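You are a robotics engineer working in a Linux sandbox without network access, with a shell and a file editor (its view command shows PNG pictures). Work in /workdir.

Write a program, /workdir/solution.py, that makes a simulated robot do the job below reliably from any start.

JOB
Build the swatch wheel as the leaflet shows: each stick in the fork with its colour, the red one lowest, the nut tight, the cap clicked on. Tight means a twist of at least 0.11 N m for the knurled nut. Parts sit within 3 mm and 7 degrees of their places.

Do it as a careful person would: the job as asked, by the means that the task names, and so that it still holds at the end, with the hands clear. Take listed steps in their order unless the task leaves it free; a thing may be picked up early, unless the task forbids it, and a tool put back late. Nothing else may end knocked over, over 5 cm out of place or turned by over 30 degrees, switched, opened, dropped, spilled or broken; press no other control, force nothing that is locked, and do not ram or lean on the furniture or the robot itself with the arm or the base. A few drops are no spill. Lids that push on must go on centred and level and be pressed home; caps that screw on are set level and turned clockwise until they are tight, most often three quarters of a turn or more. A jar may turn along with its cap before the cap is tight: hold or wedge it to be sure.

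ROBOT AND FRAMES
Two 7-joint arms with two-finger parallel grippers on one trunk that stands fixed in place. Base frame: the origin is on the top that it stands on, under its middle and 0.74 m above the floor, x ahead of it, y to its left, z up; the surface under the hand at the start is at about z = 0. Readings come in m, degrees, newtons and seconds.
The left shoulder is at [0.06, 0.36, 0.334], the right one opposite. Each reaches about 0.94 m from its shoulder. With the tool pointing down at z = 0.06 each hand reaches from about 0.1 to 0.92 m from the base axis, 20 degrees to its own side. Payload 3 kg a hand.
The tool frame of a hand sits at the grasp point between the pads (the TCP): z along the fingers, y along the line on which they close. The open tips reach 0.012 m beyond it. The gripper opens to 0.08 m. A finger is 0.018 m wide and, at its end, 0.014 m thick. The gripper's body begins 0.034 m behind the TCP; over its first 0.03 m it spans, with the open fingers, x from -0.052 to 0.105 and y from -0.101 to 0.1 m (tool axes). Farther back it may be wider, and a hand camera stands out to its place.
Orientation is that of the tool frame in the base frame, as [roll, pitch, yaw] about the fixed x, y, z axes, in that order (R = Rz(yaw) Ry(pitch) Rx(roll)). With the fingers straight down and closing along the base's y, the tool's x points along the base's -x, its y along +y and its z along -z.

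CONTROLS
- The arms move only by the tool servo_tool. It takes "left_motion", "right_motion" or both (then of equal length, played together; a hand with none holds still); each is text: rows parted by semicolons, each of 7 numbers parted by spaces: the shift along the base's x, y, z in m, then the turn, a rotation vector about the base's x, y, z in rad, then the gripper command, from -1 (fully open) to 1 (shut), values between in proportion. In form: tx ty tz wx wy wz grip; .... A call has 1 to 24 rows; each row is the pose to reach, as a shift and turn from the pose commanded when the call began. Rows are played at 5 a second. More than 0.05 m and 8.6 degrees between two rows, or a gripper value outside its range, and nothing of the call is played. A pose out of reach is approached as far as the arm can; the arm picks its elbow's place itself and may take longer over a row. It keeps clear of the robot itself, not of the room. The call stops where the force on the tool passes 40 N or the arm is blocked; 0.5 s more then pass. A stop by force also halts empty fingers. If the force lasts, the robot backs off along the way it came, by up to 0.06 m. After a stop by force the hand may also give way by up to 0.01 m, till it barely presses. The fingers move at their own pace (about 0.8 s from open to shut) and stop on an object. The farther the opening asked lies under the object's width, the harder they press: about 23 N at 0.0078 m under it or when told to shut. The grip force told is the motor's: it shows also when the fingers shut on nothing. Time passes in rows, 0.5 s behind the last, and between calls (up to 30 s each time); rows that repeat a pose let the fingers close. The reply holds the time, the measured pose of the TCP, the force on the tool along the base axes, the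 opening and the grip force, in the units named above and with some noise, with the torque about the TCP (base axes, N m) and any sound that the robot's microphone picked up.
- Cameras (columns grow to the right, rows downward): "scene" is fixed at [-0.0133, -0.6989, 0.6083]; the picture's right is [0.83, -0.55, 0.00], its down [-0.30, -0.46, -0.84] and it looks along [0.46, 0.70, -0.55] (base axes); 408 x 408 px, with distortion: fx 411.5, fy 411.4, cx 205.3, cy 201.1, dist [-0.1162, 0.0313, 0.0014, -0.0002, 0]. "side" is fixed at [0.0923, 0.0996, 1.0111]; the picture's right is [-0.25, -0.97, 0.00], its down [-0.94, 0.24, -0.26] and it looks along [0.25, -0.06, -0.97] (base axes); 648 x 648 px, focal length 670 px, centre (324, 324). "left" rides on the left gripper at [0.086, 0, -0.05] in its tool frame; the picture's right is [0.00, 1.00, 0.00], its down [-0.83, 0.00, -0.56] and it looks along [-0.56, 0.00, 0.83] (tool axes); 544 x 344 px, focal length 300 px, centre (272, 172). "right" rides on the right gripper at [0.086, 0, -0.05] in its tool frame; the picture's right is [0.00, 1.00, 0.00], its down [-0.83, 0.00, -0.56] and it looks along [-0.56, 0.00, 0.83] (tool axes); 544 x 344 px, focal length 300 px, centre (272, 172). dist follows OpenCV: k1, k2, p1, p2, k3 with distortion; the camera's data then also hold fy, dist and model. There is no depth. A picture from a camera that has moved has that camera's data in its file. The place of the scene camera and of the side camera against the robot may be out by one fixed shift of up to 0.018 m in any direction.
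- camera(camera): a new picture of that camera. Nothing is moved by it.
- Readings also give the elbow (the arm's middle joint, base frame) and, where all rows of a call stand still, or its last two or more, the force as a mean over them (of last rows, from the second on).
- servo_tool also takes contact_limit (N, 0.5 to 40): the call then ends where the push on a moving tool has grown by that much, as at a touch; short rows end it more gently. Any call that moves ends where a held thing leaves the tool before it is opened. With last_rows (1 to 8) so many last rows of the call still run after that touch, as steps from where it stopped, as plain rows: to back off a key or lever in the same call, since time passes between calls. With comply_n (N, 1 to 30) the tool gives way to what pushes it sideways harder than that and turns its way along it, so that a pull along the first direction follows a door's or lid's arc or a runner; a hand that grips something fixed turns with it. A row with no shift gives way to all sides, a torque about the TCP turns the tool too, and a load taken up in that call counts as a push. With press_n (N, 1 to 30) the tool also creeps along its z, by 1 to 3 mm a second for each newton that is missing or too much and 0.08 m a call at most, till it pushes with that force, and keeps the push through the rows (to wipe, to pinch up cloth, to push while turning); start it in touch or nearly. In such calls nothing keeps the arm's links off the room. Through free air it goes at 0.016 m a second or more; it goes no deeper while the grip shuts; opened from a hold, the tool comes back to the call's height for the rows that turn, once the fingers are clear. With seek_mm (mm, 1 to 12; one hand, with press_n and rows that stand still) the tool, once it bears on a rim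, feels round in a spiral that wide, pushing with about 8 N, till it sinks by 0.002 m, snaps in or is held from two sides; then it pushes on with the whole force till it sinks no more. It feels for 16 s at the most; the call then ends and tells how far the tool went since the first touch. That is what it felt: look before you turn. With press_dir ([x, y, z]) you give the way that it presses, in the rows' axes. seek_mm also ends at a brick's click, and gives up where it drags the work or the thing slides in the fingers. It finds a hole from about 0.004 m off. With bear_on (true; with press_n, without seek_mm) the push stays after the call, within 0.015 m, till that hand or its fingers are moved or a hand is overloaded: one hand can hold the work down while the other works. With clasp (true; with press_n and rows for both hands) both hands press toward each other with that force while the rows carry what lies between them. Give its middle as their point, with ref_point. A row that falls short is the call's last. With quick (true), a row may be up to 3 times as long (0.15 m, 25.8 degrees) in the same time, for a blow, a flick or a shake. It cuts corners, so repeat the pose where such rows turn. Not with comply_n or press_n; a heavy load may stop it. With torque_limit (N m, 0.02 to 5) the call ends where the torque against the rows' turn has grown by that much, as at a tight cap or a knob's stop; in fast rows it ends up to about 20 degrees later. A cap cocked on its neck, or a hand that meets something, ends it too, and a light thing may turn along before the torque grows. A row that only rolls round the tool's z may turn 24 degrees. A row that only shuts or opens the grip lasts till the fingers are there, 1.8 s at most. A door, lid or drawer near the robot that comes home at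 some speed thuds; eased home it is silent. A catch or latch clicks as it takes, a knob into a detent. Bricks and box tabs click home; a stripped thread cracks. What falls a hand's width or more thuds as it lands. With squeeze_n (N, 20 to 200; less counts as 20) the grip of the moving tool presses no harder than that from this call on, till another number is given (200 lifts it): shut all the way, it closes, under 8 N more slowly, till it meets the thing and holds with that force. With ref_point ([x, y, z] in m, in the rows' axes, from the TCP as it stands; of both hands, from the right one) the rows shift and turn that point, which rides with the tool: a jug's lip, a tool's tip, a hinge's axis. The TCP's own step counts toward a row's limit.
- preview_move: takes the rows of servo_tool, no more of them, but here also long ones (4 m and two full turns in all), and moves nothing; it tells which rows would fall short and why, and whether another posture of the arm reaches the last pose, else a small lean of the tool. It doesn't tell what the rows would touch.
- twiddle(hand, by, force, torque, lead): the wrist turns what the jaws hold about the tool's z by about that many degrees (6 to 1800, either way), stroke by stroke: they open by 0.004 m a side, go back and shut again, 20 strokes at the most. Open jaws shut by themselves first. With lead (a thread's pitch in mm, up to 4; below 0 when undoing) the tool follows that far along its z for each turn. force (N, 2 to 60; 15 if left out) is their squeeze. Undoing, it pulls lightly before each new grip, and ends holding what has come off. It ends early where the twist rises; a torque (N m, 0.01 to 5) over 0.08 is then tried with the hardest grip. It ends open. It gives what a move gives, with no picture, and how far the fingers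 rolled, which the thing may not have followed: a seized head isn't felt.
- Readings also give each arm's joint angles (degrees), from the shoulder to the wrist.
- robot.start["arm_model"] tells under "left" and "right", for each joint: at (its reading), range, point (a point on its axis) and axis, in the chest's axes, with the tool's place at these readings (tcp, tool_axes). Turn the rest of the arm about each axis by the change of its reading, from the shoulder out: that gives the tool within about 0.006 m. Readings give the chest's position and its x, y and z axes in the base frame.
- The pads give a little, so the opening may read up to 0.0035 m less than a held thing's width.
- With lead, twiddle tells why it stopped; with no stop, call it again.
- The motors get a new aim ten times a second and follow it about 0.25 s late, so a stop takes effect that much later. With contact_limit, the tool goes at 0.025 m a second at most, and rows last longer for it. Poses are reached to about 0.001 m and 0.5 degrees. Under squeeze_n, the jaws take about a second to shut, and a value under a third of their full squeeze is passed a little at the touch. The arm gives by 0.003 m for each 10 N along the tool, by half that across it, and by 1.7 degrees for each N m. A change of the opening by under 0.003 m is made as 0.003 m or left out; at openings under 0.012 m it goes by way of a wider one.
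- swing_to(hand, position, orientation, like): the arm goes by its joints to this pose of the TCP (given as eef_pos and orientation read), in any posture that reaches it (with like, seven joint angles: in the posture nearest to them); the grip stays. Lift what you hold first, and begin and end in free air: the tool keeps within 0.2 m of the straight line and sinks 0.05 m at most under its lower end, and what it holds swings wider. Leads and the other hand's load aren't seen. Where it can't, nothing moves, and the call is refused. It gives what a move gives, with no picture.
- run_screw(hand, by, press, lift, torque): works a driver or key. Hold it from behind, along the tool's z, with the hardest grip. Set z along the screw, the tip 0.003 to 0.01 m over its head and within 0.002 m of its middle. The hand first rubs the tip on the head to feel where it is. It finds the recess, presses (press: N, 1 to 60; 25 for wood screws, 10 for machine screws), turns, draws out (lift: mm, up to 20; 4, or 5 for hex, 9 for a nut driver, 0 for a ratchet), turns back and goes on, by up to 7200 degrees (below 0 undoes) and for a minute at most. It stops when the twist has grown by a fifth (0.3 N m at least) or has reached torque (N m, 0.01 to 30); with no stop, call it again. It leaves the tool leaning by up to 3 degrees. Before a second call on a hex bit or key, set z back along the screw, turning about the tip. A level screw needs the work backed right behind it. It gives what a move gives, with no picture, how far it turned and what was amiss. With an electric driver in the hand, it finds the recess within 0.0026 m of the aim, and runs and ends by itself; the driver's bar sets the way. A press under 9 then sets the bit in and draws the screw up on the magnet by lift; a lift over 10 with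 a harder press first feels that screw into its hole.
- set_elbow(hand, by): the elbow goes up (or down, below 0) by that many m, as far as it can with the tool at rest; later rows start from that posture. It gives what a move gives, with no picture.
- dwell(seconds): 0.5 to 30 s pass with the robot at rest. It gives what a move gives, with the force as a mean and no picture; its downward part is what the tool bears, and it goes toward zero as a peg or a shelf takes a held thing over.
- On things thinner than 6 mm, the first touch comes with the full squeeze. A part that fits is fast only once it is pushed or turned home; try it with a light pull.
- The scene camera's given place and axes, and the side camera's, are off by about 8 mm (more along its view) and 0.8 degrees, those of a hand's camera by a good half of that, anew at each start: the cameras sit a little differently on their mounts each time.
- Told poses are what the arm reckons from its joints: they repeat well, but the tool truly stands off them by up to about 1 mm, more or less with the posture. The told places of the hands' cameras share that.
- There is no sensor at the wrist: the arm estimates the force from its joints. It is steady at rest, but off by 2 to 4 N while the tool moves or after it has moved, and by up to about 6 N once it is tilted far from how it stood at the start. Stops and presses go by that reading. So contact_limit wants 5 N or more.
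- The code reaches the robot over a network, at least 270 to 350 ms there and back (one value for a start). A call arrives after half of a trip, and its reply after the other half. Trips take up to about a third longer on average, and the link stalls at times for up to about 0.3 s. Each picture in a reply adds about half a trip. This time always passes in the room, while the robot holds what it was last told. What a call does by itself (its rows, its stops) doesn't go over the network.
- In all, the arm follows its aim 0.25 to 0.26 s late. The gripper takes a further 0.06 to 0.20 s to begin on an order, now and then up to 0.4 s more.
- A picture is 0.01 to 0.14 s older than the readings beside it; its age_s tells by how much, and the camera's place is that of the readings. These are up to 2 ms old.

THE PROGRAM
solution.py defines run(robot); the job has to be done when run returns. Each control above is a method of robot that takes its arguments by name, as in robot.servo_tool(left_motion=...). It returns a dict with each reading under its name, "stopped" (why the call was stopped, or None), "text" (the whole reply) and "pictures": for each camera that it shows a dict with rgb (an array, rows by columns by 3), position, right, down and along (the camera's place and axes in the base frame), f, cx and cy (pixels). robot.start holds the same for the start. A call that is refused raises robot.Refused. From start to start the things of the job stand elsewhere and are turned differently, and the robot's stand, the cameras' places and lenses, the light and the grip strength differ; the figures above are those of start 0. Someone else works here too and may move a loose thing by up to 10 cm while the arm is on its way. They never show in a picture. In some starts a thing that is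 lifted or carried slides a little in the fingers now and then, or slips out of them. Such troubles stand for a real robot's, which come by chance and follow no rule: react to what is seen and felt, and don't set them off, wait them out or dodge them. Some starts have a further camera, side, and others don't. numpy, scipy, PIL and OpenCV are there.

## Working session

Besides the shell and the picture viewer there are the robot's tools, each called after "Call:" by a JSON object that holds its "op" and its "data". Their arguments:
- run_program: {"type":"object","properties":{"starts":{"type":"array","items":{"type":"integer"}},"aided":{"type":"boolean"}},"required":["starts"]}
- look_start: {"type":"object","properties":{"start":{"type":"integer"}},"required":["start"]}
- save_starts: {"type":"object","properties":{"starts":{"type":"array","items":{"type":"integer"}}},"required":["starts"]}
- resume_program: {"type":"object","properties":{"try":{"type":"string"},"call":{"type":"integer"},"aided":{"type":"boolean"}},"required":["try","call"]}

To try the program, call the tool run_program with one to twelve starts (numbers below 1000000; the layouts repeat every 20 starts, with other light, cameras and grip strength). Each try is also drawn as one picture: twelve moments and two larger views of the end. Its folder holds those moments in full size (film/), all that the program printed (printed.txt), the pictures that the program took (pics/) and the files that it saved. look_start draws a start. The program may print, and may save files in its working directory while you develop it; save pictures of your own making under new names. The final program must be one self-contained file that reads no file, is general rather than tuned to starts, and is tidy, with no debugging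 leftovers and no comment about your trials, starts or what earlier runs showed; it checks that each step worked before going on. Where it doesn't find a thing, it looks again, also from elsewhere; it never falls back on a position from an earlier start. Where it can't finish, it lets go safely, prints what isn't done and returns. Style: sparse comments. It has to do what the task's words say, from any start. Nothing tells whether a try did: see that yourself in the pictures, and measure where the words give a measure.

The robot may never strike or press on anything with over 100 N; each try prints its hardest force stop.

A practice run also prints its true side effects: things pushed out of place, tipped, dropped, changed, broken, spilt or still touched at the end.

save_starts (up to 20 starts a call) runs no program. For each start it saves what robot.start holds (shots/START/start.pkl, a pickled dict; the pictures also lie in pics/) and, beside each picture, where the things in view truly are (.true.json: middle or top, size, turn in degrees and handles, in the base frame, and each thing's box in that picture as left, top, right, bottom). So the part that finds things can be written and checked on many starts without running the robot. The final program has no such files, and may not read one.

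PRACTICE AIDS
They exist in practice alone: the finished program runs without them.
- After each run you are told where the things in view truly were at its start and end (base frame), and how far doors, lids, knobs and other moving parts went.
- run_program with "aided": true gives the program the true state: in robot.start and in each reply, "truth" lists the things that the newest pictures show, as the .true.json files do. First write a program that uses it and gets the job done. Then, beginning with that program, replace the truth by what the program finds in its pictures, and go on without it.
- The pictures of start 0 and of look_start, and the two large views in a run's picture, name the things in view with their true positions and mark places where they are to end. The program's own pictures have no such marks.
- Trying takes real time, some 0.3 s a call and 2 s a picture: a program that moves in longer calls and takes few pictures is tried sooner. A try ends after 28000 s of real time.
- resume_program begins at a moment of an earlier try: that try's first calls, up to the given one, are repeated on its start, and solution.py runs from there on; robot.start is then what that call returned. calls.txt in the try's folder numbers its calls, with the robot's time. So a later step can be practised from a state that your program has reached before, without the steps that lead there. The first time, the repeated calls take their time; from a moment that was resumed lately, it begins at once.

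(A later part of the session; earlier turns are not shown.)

Call:
{"op": "run_program", "data": {"starts": [312,313,314,315,316,317,318,319,322,325], "aided": true}}

```text
start 312: the program ran to its end; ended at 4016 s after 1880 calls; force stops 0; side effects: none; picture: runs/065_start312/film.png
truly, at the start (base frame, m): hub collar middle [0.211, 0.271, 0.006], turned -145.0 degrees; red display stick middle [0.458, 0.296, 0.018], turned -2.0 degrees; orange display stick middle [0.337, -0.181, 0.018], turned -17.0 degrees; yellow display stick middle [0.461, 0.392, 0.018], turned -2.0 degrees; green display stick middle [0.455, 0.232, 0.018], turned -2.0 degrees; teal display stick middle [0.318, -0.242, 0.018], turned -17.0 degrees; blue display stick middle [0.459, 0.328, 0.018], turned -2.0 degrees; purple display stick middle [0.347, -0.15, 0.018], turned -17.0 degrees; pink display stick middle [0.3, -0.303, 0.018], turned -17.0 degrees; white display stick middle [0.456, 0.264, 0.018], turned -2.0 degrees; beige display stick middle [0.328, -0.211, 0.018], turned -17.0 degrees; brown display stick middle [0.46, 0.36, 0.018], turned -2.0 degrees; grey display stick middle [0.454, 0.2, 0.018], turned -2.0 degrees; black display stick middle [0.309, -0.272, 0.018], turned -17.0 degrees; hub washer middle [0.508, 0.067, 0.004], turned -42.0 degrees; knurled nut middle [0.495, -0.012, 0.006], turned 36.0 degrees
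truly, at the end (base frame, m): hub collar middle [0.37, 0.001, 0.018], turned 156.0 degrees; red display stick middle [0.314, 0.001, 0.026], turned -180.0 degrees; orange display stick middle [0.321, 0.027, 0.028], turned 152.0 degrees; yellow display stick middle [0.338, 0.046, 0.03], turned 125.0 degrees; green display stick middle [0.363, 0.056, 0.032], turned 97.0 degrees; teal display stick middle [0.389, 0.053, 0.034], turned 69.0 degrees; blue display stick middle [0.411, 0.037, 0.037], turned 42.0 degrees; purple display stick middle [0.424, 0.014, 0.039], turned 15.0 degrees; pink display stick middle [0.424, -0.013, 0.041], turned -14.0 degrees; white display stick middle [0.411, -0.036, 0.043], turned -42.0 degrees; beige display stick middle [0.39, -0.051, 0.045], turned -69.0 degrees; brown display stick middle [0.362, -0.054, 0.047], turned -97.0 degrees; grey display stick middle [0.338, -0.045, 0.049], turned -125.0 degrees; black display stick middle [0.321, -0.025, 0.051], turned -152.0 degrees; hub washer middle [0.37, 0.001, 0.053], turned -127.0 degrees; knurled nut middle [0.37, 0.001, 0.065], turned -67.0 degrees
Setback: the right camera could not be calibrated
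Setback: the right camera could not be calibrated
D3 yellow [r335 k3.9 z22 t23] F moved OK
D10 cap [?] touch [?] touch [?] touch [?] touch [?] touch [?] touch FAIL
Not done: fit the cap, click the cap on.
calls 1880 views 426 cpu 358

start 313: the program ran to its end; ended at 4338 s after 2003 calls; force stops 0; side effects: none; picture: runs/065_start313/film.png
truly, at the start (base frame, m): hub collar middle [0.2, -0.036, 0.006], turned -109.0 degrees; red display stick middle [0.286, 0.288, 0.018], turned -7.0 degrees; orange display stick middle [0.37, -0.111, 0.018], turned 5.0 degrees; yellow display stick middle [0.297, 0.383, 0.018], turned -7.0 degrees; green display stick middle [0.278, 0.225, 0.018], turned -7.0 degrees; teal display stick middle [0.376, -0.175, 0.018], turned 5.0 degrees; blue display stick middle [0.289, 0.32, 0.018], turned -7.0 degrees; purple display stick middle [0.368, -0.079, 0.018], turned 5.0 degrees; pink display stick middle [0.382, -0.239, 0.018], turned 5.0 degrees; white display stick middle [0.282, 0.256, 0.018], turned -7.0 degrees; beige display stick middle [0.373, -0.143, 0.018], turned 5.0 degrees; brown display stick middle [0.293, 0.352, 0.018], turned -7.0 degrees; grey display stick middle [0.274, 0.193, 0.018], turned -7.0 degrees; black display stick middle [0.379, -0.207, 0.018], turned 5.0 degrees; hub washer middle [0.157, 0.181, 0.004], turned 23.0 degrees; knurled nut middle [0.208, -0.147, 0.006], turned 174.0 degrees
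truly, at the end (base frame, m): hub collar middle [0.319, 0.051, 0.018], turned -22.0 degrees; red display stick middle [0.264, 0.051, 0.026], turned -180.0 degrees; orange display stick middle [0.27, 0.076, 0.028], turned 153.0 degrees; yellow display stick middle [0.288, 0.096, 0.03], turned 125.0 degrees; green display stick middle [0.314, 0.106, 0.032], turned 97.0 degrees; teal display stick middle [0.339, 0.102, 0.034], turned 70.0 degrees; blue display stick middle [0.361, 0.087, 0.036], turned 42.0 degrees; purple display stick middle [0.373, 0.064, 0.039], turned 14.0 degrees; pink display stick middle [0.374, 0.037, 0.041], turned -14.0 degrees; white display stick middle [0.361, 0.013, 0.043], turned -41.0 degrees; beige display stick middle [0.339, -0.001, 0.045], turned -69.0 degrees; brown display stick middle [0.313, -0.004, 0.047], turned -97.0 degrees; grey display stick middle [0.288, 0.005, 0.049], turned -125.0 degrees; black display stick middle [0.242, 0.005, 0.036], turned -142.0 degrees; hub washer middle [0.32, 0.05, 0.051], turned 95.0 degrees; knurled nut middle [0.32, 0.05, 0.065], turned -180.0 degrees
D2 collar [r159 k3.5 z9 t90] [r159 k3.5 z9 t90] D [r172 k3.6 z6 t180] OK
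D3 red [r40 k2.9 z29 t19] F moved OK
D8 washer [r111 k1.3 z4 t0] D [r185 k0.9 z4 t0] OK
D10 nut [r155 k10.1 z6 t0] [r40 k8.0 z47 t172] F [r40 k8.0 z47 t172 err226] the right arm cannot swing there: it found no way  [r155 k10.1 z6 t0] the right arm cannot swing there: it found no way  [r155 k10.2 z6 t0] OK
D12 cap [?] F touch [?] F touch [?] F touch [?] F touch [?] F touch [?] F touch FAIL
Not done: fit the cap, click the cap on.
calls 2003 views 421 cpu 569

start 314: the program ran to its end; ended at 3419 s after 1565 calls; force stops 0; side effects: none; picture: runs/065_start314/film.png
truly, at the start (base frame, m): hub collar middle [0.177, 0.19, 0.006], turned 117.0 degrees; red display stick middle [0.319, 0.455, 0.018], turned 35.0 degrees; orange display stick middle [0.413, -0.014, 0.018], turned -7.0 degrees; yellow display stick middle [0.265, 0.534, 0.018], turned 35.0 degrees; green display stick middle [0.355, 0.403, 0.018], turned 35.0 degrees; teal display stick middle [0.405, -0.078, 0.018], turned -7.0 degrees; blue display stick middle [0.301, 0.482, 0.018], turned 35.0 degrees; purple display stick middle [0.417, 0.017, 0.018], turned -7.0 degrees; pink display stick middle [0.398, -0.141, 0.018], turned -7.0 degrees; white display stick middle [0.337, 0.429, 0.018], turned 35.0 degrees; beige display stick middle [0.409, -0.046, 0.018], turned -7.0 degrees; brown display stick middle [0.283, 0.508, 0.018], turned 35.0 degrees; grey display stick middle [0.374, 0.376, 0.018], turned 35.0 degrees; black display stick middle [0.402, -0.11, 0.018], turned -7.0 degrees; hub washer middle [0.56, 0.516, 0.004], turned 162.0 degrees; knurled nut middle [0.156, -0.162, 0.006], turned -172.0 degrees
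truly, at the end (base frame, m): hub collar middle [0.369, 0.152, 0.018], turned 96.0 degrees; red display stick middle [0.314, 0.151, 0.026], turned -179.0 degrees; orange display stick middle [0.32, 0.178, 0.028], turned 153.0 degrees; yellow display stick middle [0.337, 0.198, 0.03], turned 126.0 degrees; green display stick middle [0.362, 0.208, 0.032], turned 97.0 degrees; teal display stick middle [0.389, 0.204, 0.034], turned 70.0 degrees; blue display stick middle [0.411, 0.189, 0.037], turned 42.0 degrees; purple display stick middle [0.423, 0.166, 0.039], turned 15.0 degrees; pink display stick middle [0.423, 0.14, 0.041], turned -13.0 degrees; white display stick middle [0.412, 0.116, 0.043], turned -40.0 degrees; beige display stick middle [0.39, 0.101, 0.045], turned -68.0 degrees; brown display stick middle [0.364, 0.097, 0.047], turned -96.0 degrees; grey display stick middle [0.338, 0.106, 0.049], turned -124.0 degrees; black display stick middle [0.321, 0.126, 0.051], turned -152.0 degrees; hub washer middle [0.369, 0.153, 0.054], turned 103.0 degrees; knurled nut middle [0.369, 0.152, 0.065], turned 112.0 degrees
D9 nut [r356 k10.9 z6 t0 err83] T OK
D11 cap [?] unreach [?] unreach [?] unreach [?] unreach [?] unreach [?] unreach FAIL
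Not done: fit the cap, click the cap on.
calls 1565 views 346 cpu 742

start 315: the program ran to its end; ended at 2222 s after 932 calls; force stops 2, the hardest at 40 N; side effects: none; picture: runs/065_start315/film.png
truly, at the start (base frame, m): hub collar middle [0.512, 0.17, 0.006], turned -112.0 degrees; red display stick middle [0.34, 0.116, 0.018], turned 2.0 degrees; orange display stick middle [0.372, -0.324, 0.018], turned -10.0 degrees; yellow display stick middle [0.336, 0.212, 0.018], turned 2.0 degrees; green display stick middle [0.343, 0.052, 0.018], turned 2.0 degrees; teal display stick middle [0.361, -0.387, 0.018], turned -10.0 degrees; blue display stick middle [0.338, 0.148, 0.018], turned 2.0 degrees; purple display stick middle [0.378, -0.293, 0.018], turned -10.0 degrees; pink display stick middle [0.35, -0.45, 0.018], turned -10.0 degrees; white display stick middle [0.341, 0.084, 0.018], turned 2.0 degrees; beige display stick middle [0.367, -0.356, 0.018], turned -10.0 degrees; brown display stick middle [0.337, 0.18, 0.018], turned 2.0 degrees; grey display stick middle [0.344, 0.02, 0.018], turned 2.0 degrees; black display stick middle [0.355, -0.419, 0.018], turned -10.0 degrees; hub washer middle [0.567, 0.156, 0.004], turned 84.0 degrees; knurled nut middle [0.177, -0.177, 0.006], turned 136.0 degrees
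truly, at the end (base frame, m): hub collar middle [0.35, 0.013, 0.012], turned -169.0 degrees; red display stick middle [0.34, 0.116, 0.018], turned 2.0 degrees; orange display stick middle [0.372, -0.324, 0.018], turned -10.0 degrees; yellow display stick middle [0.336, 0.212, 0.018], turned 2.0 degrees; green display stick middle [0.342, 0.052, 0.018], turned 3.0 degrees; teal display stick middle [0.361, -0.387, 0.018], turned -10.0 degrees; blue display stick middle [0.338, 0.148, 0.018], turned 2.0 degrees; purple display stick middle [0.378, -0.293, 0.018], turned -10.0 degrees; pink display stick middle [0.35, -0.45, 0.018], turned -10.0 degrees; white display stick middle [0.341, 0.084, 0.018], turned 2.0 degrees; beige display stick middle [0.367, -0.356, 0.018], turned -10.0 degrees; brown display stick middle [0.337, 0.18, 0.018], turned 2.0 degrees; grey display stick middle [0.342, 0.03, 0.018], turned 12.0 degrees; black display stick middle [0.355, -0.419, 0.018], turned -10.0 degrees; hub washer middle [0.542, 0.204, 0.004], turned 165.0 degrees; knurled nut middle [0.18, -0.151, 0.006], turned 91.0 degrees
Setback: the left arm was stopped on its way: stopped (left hand): the held thing left the tool; the commanded pose is now the measured one
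D1 collar [r164 k3.0 z12 t0 err27] [r164 k3.0 z12 t0 err475] D the right arm finds no clear way [r164 k3.0 z12 t0 err479] moved [r164 k3.0 z12 t0 err570] moved [r164 k3.0 z12 t0 err479] moved [r164 k3.0 z12 t0 err580] the right hand did not get through: fell short [r164 k3.0 z12 t0 err502] miss FAIL
Not done: fit the collar, fit the red stick, fit the orange stick, fit the yellow stick, fit the green stick, fit the teal stick, fit the blue stick, fit the purple stick, fit the pink stick, fit the white stick, fit the beige stick, fit the brown stick, fit the grey stick, fit the black stick, fit the washer, fit the nut, tighten the nut, fit the cap, click the cap on.
calls 932 views 211 cpu 832

start 316: the program ran to its end; ended at 4256 s after 2033 calls; force stops 0; side effects: none; picture: runs/065_start316/film.png
truly, at the start (base frame, m): hub collar middle [0.197, -0.184, 0.006], turned -78.0 degrees; red display stick middle [0.362, 0.09, 0.018], turned 8.0 degrees; orange display stick middle [0.327, -0.396, 0.018], turned -9.0 degrees; yellow display stick middle [0.348, 0.185, 0.018], turned 8.0 degrees; green display stick middle [0.371, 0.026, 0.018], turned 8.0 degrees; teal display stick middle [0.317, -0.459, 0.018], turned -9.0 degrees; blue display stick middle [0.357, 0.121, 0.018], turned 8.0 degrees; purple display stick middle [0.332, -0.365, 0.018], turned -9.0 degrees; pink display stick middle [0.307, -0.523, 0.018], turned -9.0 degrees; white display stick middle [0.366, 0.058, 0.018], turned 8.0 degrees; beige display stick middle [0.322, -0.428, 0.018], turned -9.0 degrees; brown display stick middle [0.353, 0.153, 0.018], turned 8.0 degrees; grey display stick middle [0.375, -0.005, 0.018], turned 8.0 degrees; black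 display stick middle [0.312, -0.491, 0.018], turned -9.0 degrees; hub washer middle [0.205, 0.009, 0.004], turned 102.0 degrees; knurled nut middle [0.184, -0.132, 0.006], turned 153.0 degrees
truly, at the end (base frame, m): hub collar middle [0.37, -0.15, 0.018], turned -67.0 degrees; red display stick middle [0.315, -0.15, 0.026], turned -180.0 degrees; orange display stick middle [0.321, -0.124, 0.028], turned 153.0 degrees; yellow display stick middle [0.338, -0.105, 0.03], turned 126.0 degrees; green display stick middle [0.363, -0.095, 0.032], turned 97.0 degrees; teal display stick middle [0.39, -0.098, 0.034], turned 69.0 degrees; blue display stick middle [0.412, -0.114, 0.036], turned 41.0 degrees; purple display stick middle [0.424, -0.137, 0.039], turned 14.0 degrees; pink display stick middle [0.424, -0.163, 0.041], turned -13.0 degrees; white display stick middle [0.411, -0.187, 0.043], turned -42.0 degrees; beige display stick middle [0.389, -0.202, 0.045], turned -69.0 degrees; brown display stick middle [0.364, -0.205, 0.047], turned -97.0 degrees; grey display stick middle [0.339, -0.196, 0.049], turned -125.0 degrees; black display stick middle [0.321, -0.176, 0.051], turned -152.0 degrees; hub washer middle [0.37, -0.15, 0.053], turned -134.0 degrees; knurled nut middle [0.346, -0.186, 0.018], turned 35.0 degrees
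Setback: the grey stick slipped out of the fingers
D2 collar [r203 k8.4 z9 t90 err4] OK
D3 teal [r268 k9.8 z13 t169] F [r292 k9.0 z1 t178] T left F OK
D4 purple [r74 k8.7 z14 t0] F [r285 k9.0 z1 t178] T slip OK
Setback notin
Setback left
D13 nut [r44 k11.0 z18 t0] unreach [r44 k10.9 z18 t0 err4] unreach [r43 k10.9 z18 t0 err4] unreach [r44 k11.0 z18 t0 err7] unreach [r43 k11.0 z18 t0 err5] unreach [r43 k11.0 z18 t0] unreach FAIL
Not done: fit the nut, tighten the nut, fit the cap, click the cap on.
calls 2033 views 418 cpu 667

start 317: the program ran to its end; ended at 1156 s after 566 calls; force stops 0; side effects: none; picture: runs/065_start317/film.png
truly, at the start (base frame, m): hub collar middle [0.488, 0.177, 0.006], turned 62.0 degrees; red display stick middle [0.339, 0.343, 0.018], turned -8.0 degrees; orange display stick middle [0.397, -0.174, 0.018], turned -1.0 degrees; yellow display stick middle [0.352, 0.438, 0.018], turned -8.0 degrees; green display stick middle [0.33, 0.279, 0.018], turned -8.0 degrees; teal display stick middle [0.395, -0.238, 0.018], turned -1.0 degrees; blue display stick middle [0.344, 0.375, 0.018], turned -8.0 degrees; purple display stick middle [0.397, -0.142, 0.018], turned -1.0 degrees; pink display stick middle [0.394, -0.302, 0.018], turned -1.0 degrees; white display stick middle [0.335, 0.311, 0.018], turned -8.0 degrees; beige display stick middle [0.396, -0.206, 0.018], turned -1.0 degrees; brown display stick middle [0.348, 0.406, 0.018], turned -8.0 degrees; grey display stick middle [0.326, 0.248, 0.018], turned -8.0 degrees; black display stick middle [0.395, -0.27, 0.018], turned -1.0 degrees; hub washer middle [0.231, 0.345, 0.004], turned 154.0 degrees; knurled nut middle [0.084, -0.189, 0.006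], turned 47.0 degrees
truly, at the end (base frame, m): hub collar middle [0.549, 0.054, 0.009], turned 44.0 degrees; red display stick middle [0.339, 0.343, 0.018], turned -8.0 degrees; orange display stick middle [0.397, -0.174, 0.018], turned -1.0 degrees; yellow display stick middle [0.352, 0.438, 0.018], turned -8.0 degrees; green display stick middle [0.33, 0.279, 0.018], turned -8.0 degrees; teal display stick middle [0.395, -0.238, 0.018], turned -1.0 degrees; blue display stick middle [0.344, 0.375, 0.018], turned -8.0 degrees; purple display stick middle [0.397, -0.142, 0.018], turned -1.0 degrees; pink display stick middle [0.394, -0.302, 0.018], turned -1.0 degrees; white display stick middle [0.335, 0.311, 0.018], turned -8.0 degrees; beige display stick middle [0.396, -0.206, 0.018], turned -1.0 degrees; brown display stick middle [0.348, 0.406, 0.018], turned -8.0 degrees; grey display stick middle [0.326, 0.248, 0.018], turned -8.0 degrees; black display stick middle [0.395, -0.27, 0.018], turned -1.0 degrees; hub washer middle [0.21, 0.15, 0.004], turned 104.0 degrees; knurled nut middle [0.163, 0.046, 0.012], turned -54.0 degrees
D1 collar [r178 k6.5 z9 t90] moved [r178 k6.5 z9 t90 err342] miss [r179 k6.5 z9 t90 err347] moved [r178 k6.5 z9 t90 err346] miss [r179 k6.5 z9 t90 err344] miss [r179 k6.5 z9 t90 err384] miss FAIL
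Not done: fit the collar, fit the red stick, fit the orange stick, fit the yellow stick, fit the green stick, fit the teal stick, fit the blue stick, fit the purple stick, fit the pink stick, fit the white stick, fit the beige stick, fit the brown stick, fit the grey stick, fit the black stick, fit the washer, fit the nut, tighten the nut, fit the cap, click the cap on.
calls 566 views 121 cpu 168

start 318: the program ran to its end; ended at 1714 s after 886 calls; force stops 0; side effects: none; picture: runs/065_start318/film.png
truly, at the start (base frame, m): hub collar middle [0.334, 0.051, 0.006], turned 36.0 degrees; red display stick middle [0.45, 0.091, 0.018], turned -12.0 degrees; orange display stick middle [0.427, -0.366, 0.018], turned 15.0 degrees; yellow display stick middle [0.469, 0.185, 0.018], turned -12.0 degrees; green display stick middle [0.436, 0.028, 0.018], turned -12.0 degrees; teal display stick middle [0.443, -0.428, 0.018], turned 15.0 degrees; blue display stick middle [0.456, 0.122, 0.018], turned -12.0 degrees; purple display stick middle [0.419, -0.335, 0.018], turned 15.0 degrees; pink display stick middle [0.46, -0.49, 0.018], turned 15.0 degrees; white display stick middle [0.443, 0.059, 0.018], turned -12.0 degrees; beige display stick middle [0.435, -0.397, 0.018], turned 15.0 degrees; brown display stick middle [0.463, 0.153, 0.018], turned -12.0 degrees; grey display stick middle [0.43, -0.003, 0.018], turned -12.0 degrees; black display stick middle [0.452, -0.459, 0.018], turned 15.0 degrees; hub washer middle [0.269, 0.292, 0.004], turned 16.0 degrees; knurled nut middle [0.295, -0.029, 0.006], turned -11.0 degrees
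truly, at the end (base frame, m): hub collar middle [0.37, -0.15, 0.018], turned 67.0 degrees; red display stick middle [0.315, -0.15, 0.026], turned 180.0 degrees; orange display stick middle [0.321, -0.124, 0.028], turned 152.0 degrees; yellow display stick middle [0.339, -0.104, 0.031], turned 124.0 degrees; green display stick middle [0.364, -0.094, 0.033], turned 97.0 degrees; teal display stick middle [0.39, -0.098, 0.035], turned 69.0 degrees; blue display stick middle [0.411, -0.113, 0.037], turned 43.0 degrees; purple display stick middle [0.425, -0.136, 0.039], turned 14.0 degrees; pink display stick middle [0.423, -0.289, 0.002], turned -2.0 degrees; white display stick middle [0.443, 0.059, 0.018], turned -11.0 degrees; beige display stick middle [0.436, -0.398, 0.018], turned 15.0 degrees; brown display stick middle [0.463, 0.153, 0.018], turned -12.0 degrees; grey display stick middle [0.43, -0.003, 0.018], turned -12.0 degrees; black display stick middle [0.452, -0.46, 0.018], turned 15.0 degrees; hub washer middle [0.24, 0.149, 0.004], turned -59.0 degrees; knurled nut middle [0.295, -0.029, 0.006], turned -11.0 degrees
D1 collar [r142 k2.8 z9 t90 err3] OK
D5 pink [r170 k8.3 z2 t0] moved touch touch touch touch touch FAIL
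Not done: fit the pink stick, fit the white stick, fit the beige stick, fit the brown stick, fit the grey stick, fit the black stick, fit the washer, fit the nut, tighten the nut, fit the cap, click the cap on.
calls 886 views 200 cpu 173

start 319: the program ran to its end; ended at 3266 s after 1499 calls; force stops 0; side effects: none; picture: runs/065_start319/film.png
truly, at the start (base frame, m): hub collar middle [0.118, 0.043, 0.006], turned 114.0 degrees; red display stick middle [0.361, 0.175, 0.018], turned 12.0 degrees; orange display stick middle [0.323, -0.308, 0.018], turned 37.0 degrees; yellow display stick middle [0.341, 0.269, 0.018], turned 12.0 degrees; green display stick middle [0.375, 0.113, 0.018], turned 12.0 degrees; teal display stick middle [0.362, -0.359, 0.018], turned 37.0 degrees; blue display stick middle [0.354, 0.207, 0.018], turned 12.0 degrees; purple display stick middle [0.304, -0.282, 0.018], turned 37.0 degrees; pink display stick middle [0.4, -0.41, 0.018], turned 37.0 degrees; white display stick middle [0.368, 0.144, 0.018], turned 12.0 degrees; beige display stick middle [0.342, -0.333, 0.018], turned 37.0 degrees; brown display stick middle [0.347, 0.238, 0.018], turned 12.0 degrees; grey display stick middle [0.382, 0.082, 0.018], turned 12.0 degrees; black display stick middle [0.381, -0.384, 0.018], turned 37.0 degrees; hub washer middle [0.237, 0.084, 0.004], turned -163.0 degrees; knurled nut middle [0.035, -0.198, 0.006], turned -37.0 degrees
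truly, at the end (base frame, m): hub collar middle [0.27, -0.1, 0.018], turned 142.0 degrees; red display stick middle [0.214, -0.1, 0.026], turned -180.0 degrees; orange display stick middle [0.22, -0.074, 0.028], turned 152.0 degrees; yellow display stick middle [0.238, -0.054, 0.03], turned 125.0 degrees; green display stick middle [0.264, -0.045, 0.032], turned 96.0 degrees; teal display stick middle [0.289, -0.048, 0.034], turned 70.0 degrees; blue display stick middle [0.311, -0.063, 0.037], turned 43.0 degrees; purple display stick middle [0.324, -0.086, 0.039], turned 14.0 degrees; pink display stick middle [0.324, -0.113, 0.041], turned -14.0 degrees; white display stick middle [0.311, -0.138, 0.043], turned -41.0 degrees; beige display stick middle [0.29, -0.152, 0.045], turned -69.0 degrees; brown display stick middle [0.264, -0.156, 0.047], turned -97.0 degrees; grey display stick middle [0.238, -0.146, 0.049], turned -124.0 degrees; black display stick middle [0.221, -0.126, 0.051], turned -152.0 degrees; hub washer middle [0.27, -0.1, 0.053], turned 99.0 degrees; knurled nut middle [0.115, 0.282, 0.006], turned 140.0 degrees
D2 collar [r170 k1.4 z9 t90 err3] OK
Setback moved
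D8 nut [r107 k2.6 z6 t0 err3] D [r186 k3.0 z6 t0] OK
D9 nut [r411 k2.5 z6 t0] [r411 k2.5 z6 t0] D [r412 k2.5 z6 t0] [r412 k2.5 z6 t0] D [r412 k2.5 z6 t0] [r412 k2.5 z6 t0] D the left hand did not get through: fell short [r413 k2.5 z6 t0] [r413 k2.5 z6 t0] D the left hand did not get through: fell short [r413 k2.5 z6 t0] [r413 k2.5 z6 t0] D the left hand did not get through: fell short [r413 k2.5 z6 t0] [r413 k2.5 z6 t0] D the left hand did not get through: fell short [r413 k2.5 z6 t0] [r413 k2.5 z6 t0] D the left hand did not get through: fell short [r413 k2.5 z6 t0] [r413 k2.5 z6 t0] D the left hand did not get through: fell short FAIL
Not done: fit the nut, tighten the nut, fit the cap, click the cap on.
calls 1499 views 305 cpu 535

start 322: the program ran to its end; ended at 2331 s after 1112 calls; force stops 1, the hardest at 40 N; side effects: none; picture: runs/065_start322/film.png
truly, at the start (base frame, m): hub collar middle [0.174, 0.031, 0.006], turned -66.0 degrees; red display stick middle [0.465, 0.118, 0.018], turned 12.0 degrees; orange display stick middle [0.333, -0.348, 0.018], turned 5.0 degrees; yellow display stick middle [0.444, 0.211, 0.018], turned 12.0 degrees; green display stick middle [0.479, 0.055, 0.018], turned 12.0 degrees; teal display stick middle [0.338, -0.412, 0.018], turned 5.0 degrees; blue display stick middle [0.458, 0.149, 0.018], turned 12.0 degrees; purple display stick middle [0.331, -0.316, 0.018], turned 5.0 degrees; pink display stick middle [0.343, -0.475, 0.018], turned 5.0 degrees; white display stick middle [0.472, 0.087, 0.018], turned 12.0 degrees; beige display stick middle [0.336, -0.38, 0.018], turned 5.0 degrees; brown display stick middle [0.451, 0.18, 0.018], turned 12.0 degrees; grey display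 stick middle [0.486, 0.024, 0.018], turned 12.0 degrees; black display stick middle [0.341, -0.443, 0.018], turned 5.0 degrees; hub washer middle [0.194, -0.154, 0.004], turned -155.0 degrees; knurled nut middle [0.266, -0.012, 0.006], turned -91.0 degrees
truly, at the end (base frame, m): hub collar middle [0.32, -0.15, 0.018], turned 21.0 degrees; red display stick middle [0.264, -0.15, 0.026], turned -180.0 degrees; orange display stick middle [0.271, -0.124, 0.028], turned 153.0 degrees; yellow display stick middle [0.289, -0.104, 0.031], turned 125.0 degrees; green display stick middle [0.314, -0.094, 0.033], turned 97.0 degrees; teal display stick middle [0.34, -0.098, 0.035], turned 69.0 degrees; blue display stick middle [0.362, -0.114, 0.037], turned 41.0 degrees; purple display stick middle [0.374, -0.136, 0.039], turned 14.0 degrees; pink display stick middle [0.374, -0.163, 0.041], turned -14.0 degrees; white display stick middle [0.362, -0.186, 0.043], turned -41.0 degrees; beige display stick middle [0.34, -0.202, 0.045], turned -69.0 degrees; brown display stick middle [0.313, -0.205, 0.047], turned -97.0 degrees; grey display stick middle [0.296, -0.145, 0.033], turned -149.0 degrees; black display stick middle [0.24, 0.029, 0.002], turned 45.0 degrees; hub washer middle [0.15, -0.12, 0.004], turned -164.0 degrees; knurled nut middle [0.266, -0.012, 0.006], turned -91.0 degrees
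D7 grey [r25 k0.4 z33 t134] unreach [r25 k0.4 z33 t134] unreach [r25 k0.4 z33 t134] unreach [r25 k0.4 z33 t134] unreach [r25 k0.4 z33 t134] unreach [r25 k0.4 z33 t134] unreach FAIL
Not done: fit the grey stick, fit the black stick, fit the washer, fit the nut, tighten the nut, fit the cap, click the cap on.
calls 1112 views 237 cpu 367

start 325: the program ran to its end; ended at 3770 s after 1880 calls; force stops 0; side effects: none; picture: runs/065_start325/film.png
truly, at the start (base frame, m): hub collar middle [0.46, -0.089, 0.006], turned 56.0 degrees; red display stick middle [0.334, 0.181, 0.018], turned 24.0 degrees; orange display stick middle [0.245, -0.308, 0.018], turned -4.0 degrees; yellow display stick middle [0.295, 0.268, 0.018], turned 24.0 degrees; green display stick middle [0.359, 0.122, 0.018], turned 24.0 degrees; teal display stick middle [0.24, -0.372, 0.018], turned -4.0 degrees; blue display stick middle [0.321, 0.21, 0.018], turned 24.0 degrees; purple display stick middle [0.247, -0.277, 0.018], turned -4.0 degrees; pink display stick middle [0.236, -0.436, 0.018], turned -4.0 degrees; white display stick middle [0.347, 0.151, 0.018], turned 24.0 degrees; beige display stick middle [0.242, -0.34, 0.018], turned -4.0 degrees; brown display stick middle [0.308, 0.239, 0.018], turned 24.0 degrees; grey display stick middle [0.372, 0.093, 0.018], turned 24.0 degrees; black display stick middle [0.238, -0.404, 0.018], turned -4.0 degrees; hub washer middle [0.165, 0.086, 0.004], turned -136.0 degrees; knurled nut middle [0.392, -0.279, 0.006], turned -94.0 degrees
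truly, at the end (base frame, m): hub collar middle [0.32, -0.099, 0.018], turned 158.0 degrees; red display stick middle [0.264, -0.099, 0.026], turned -180.0 degrees; orange display stick middle [0.27, -0.073, 0.028], turned 152.0 degrees; yellow display stick middle [0.288, -0.053, 0.03], turned 125.0 degrees; green display stick middle [0.313, -0.043, 0.032], turned 97.0 degrees; teal display stick middle [0.339, -0.046, 0.034], turned 69.0 degrees; blue display stick middle [0.361, -0.062, 0.036], turned 42.0 degrees; purple display stick middle [0.374, -0.085, 0.039], turned 14.0 degrees; pink display stick middle [0.374, -0.112, 0.041], turned -14.0 degrees; white display stick middle [0.361, -0.135, 0.043], turned -41.0 degrees; beige display stick middle [0.339, -0.15, 0.045], turned -69.0 degrees; brown display stick middle [0.312, -0.154, 0.047], turned -97.0 degrees; grey display stick middle [0.288, -0.144, 0.049], turned -124.0 degrees; black display stick middle [0.271, -0.125, 0.051], turned -151.0 degrees; hub washer middle [0.319, -0.098, 0.053], turned -21.0 degrees; knurled nut middle [0.319, -0.099, 0.065], turned -147.0 degrees
Setback notin
Setback moved
D11 nut [r193 k9.0 z6 t0 err60] T OK
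D12 nut [r105 k8.1 z6 t180] F [r105 k8.1 z6 t180 err130] T OK
The swatch wheel is built.
calls 1880 views 392 cpu 303
```

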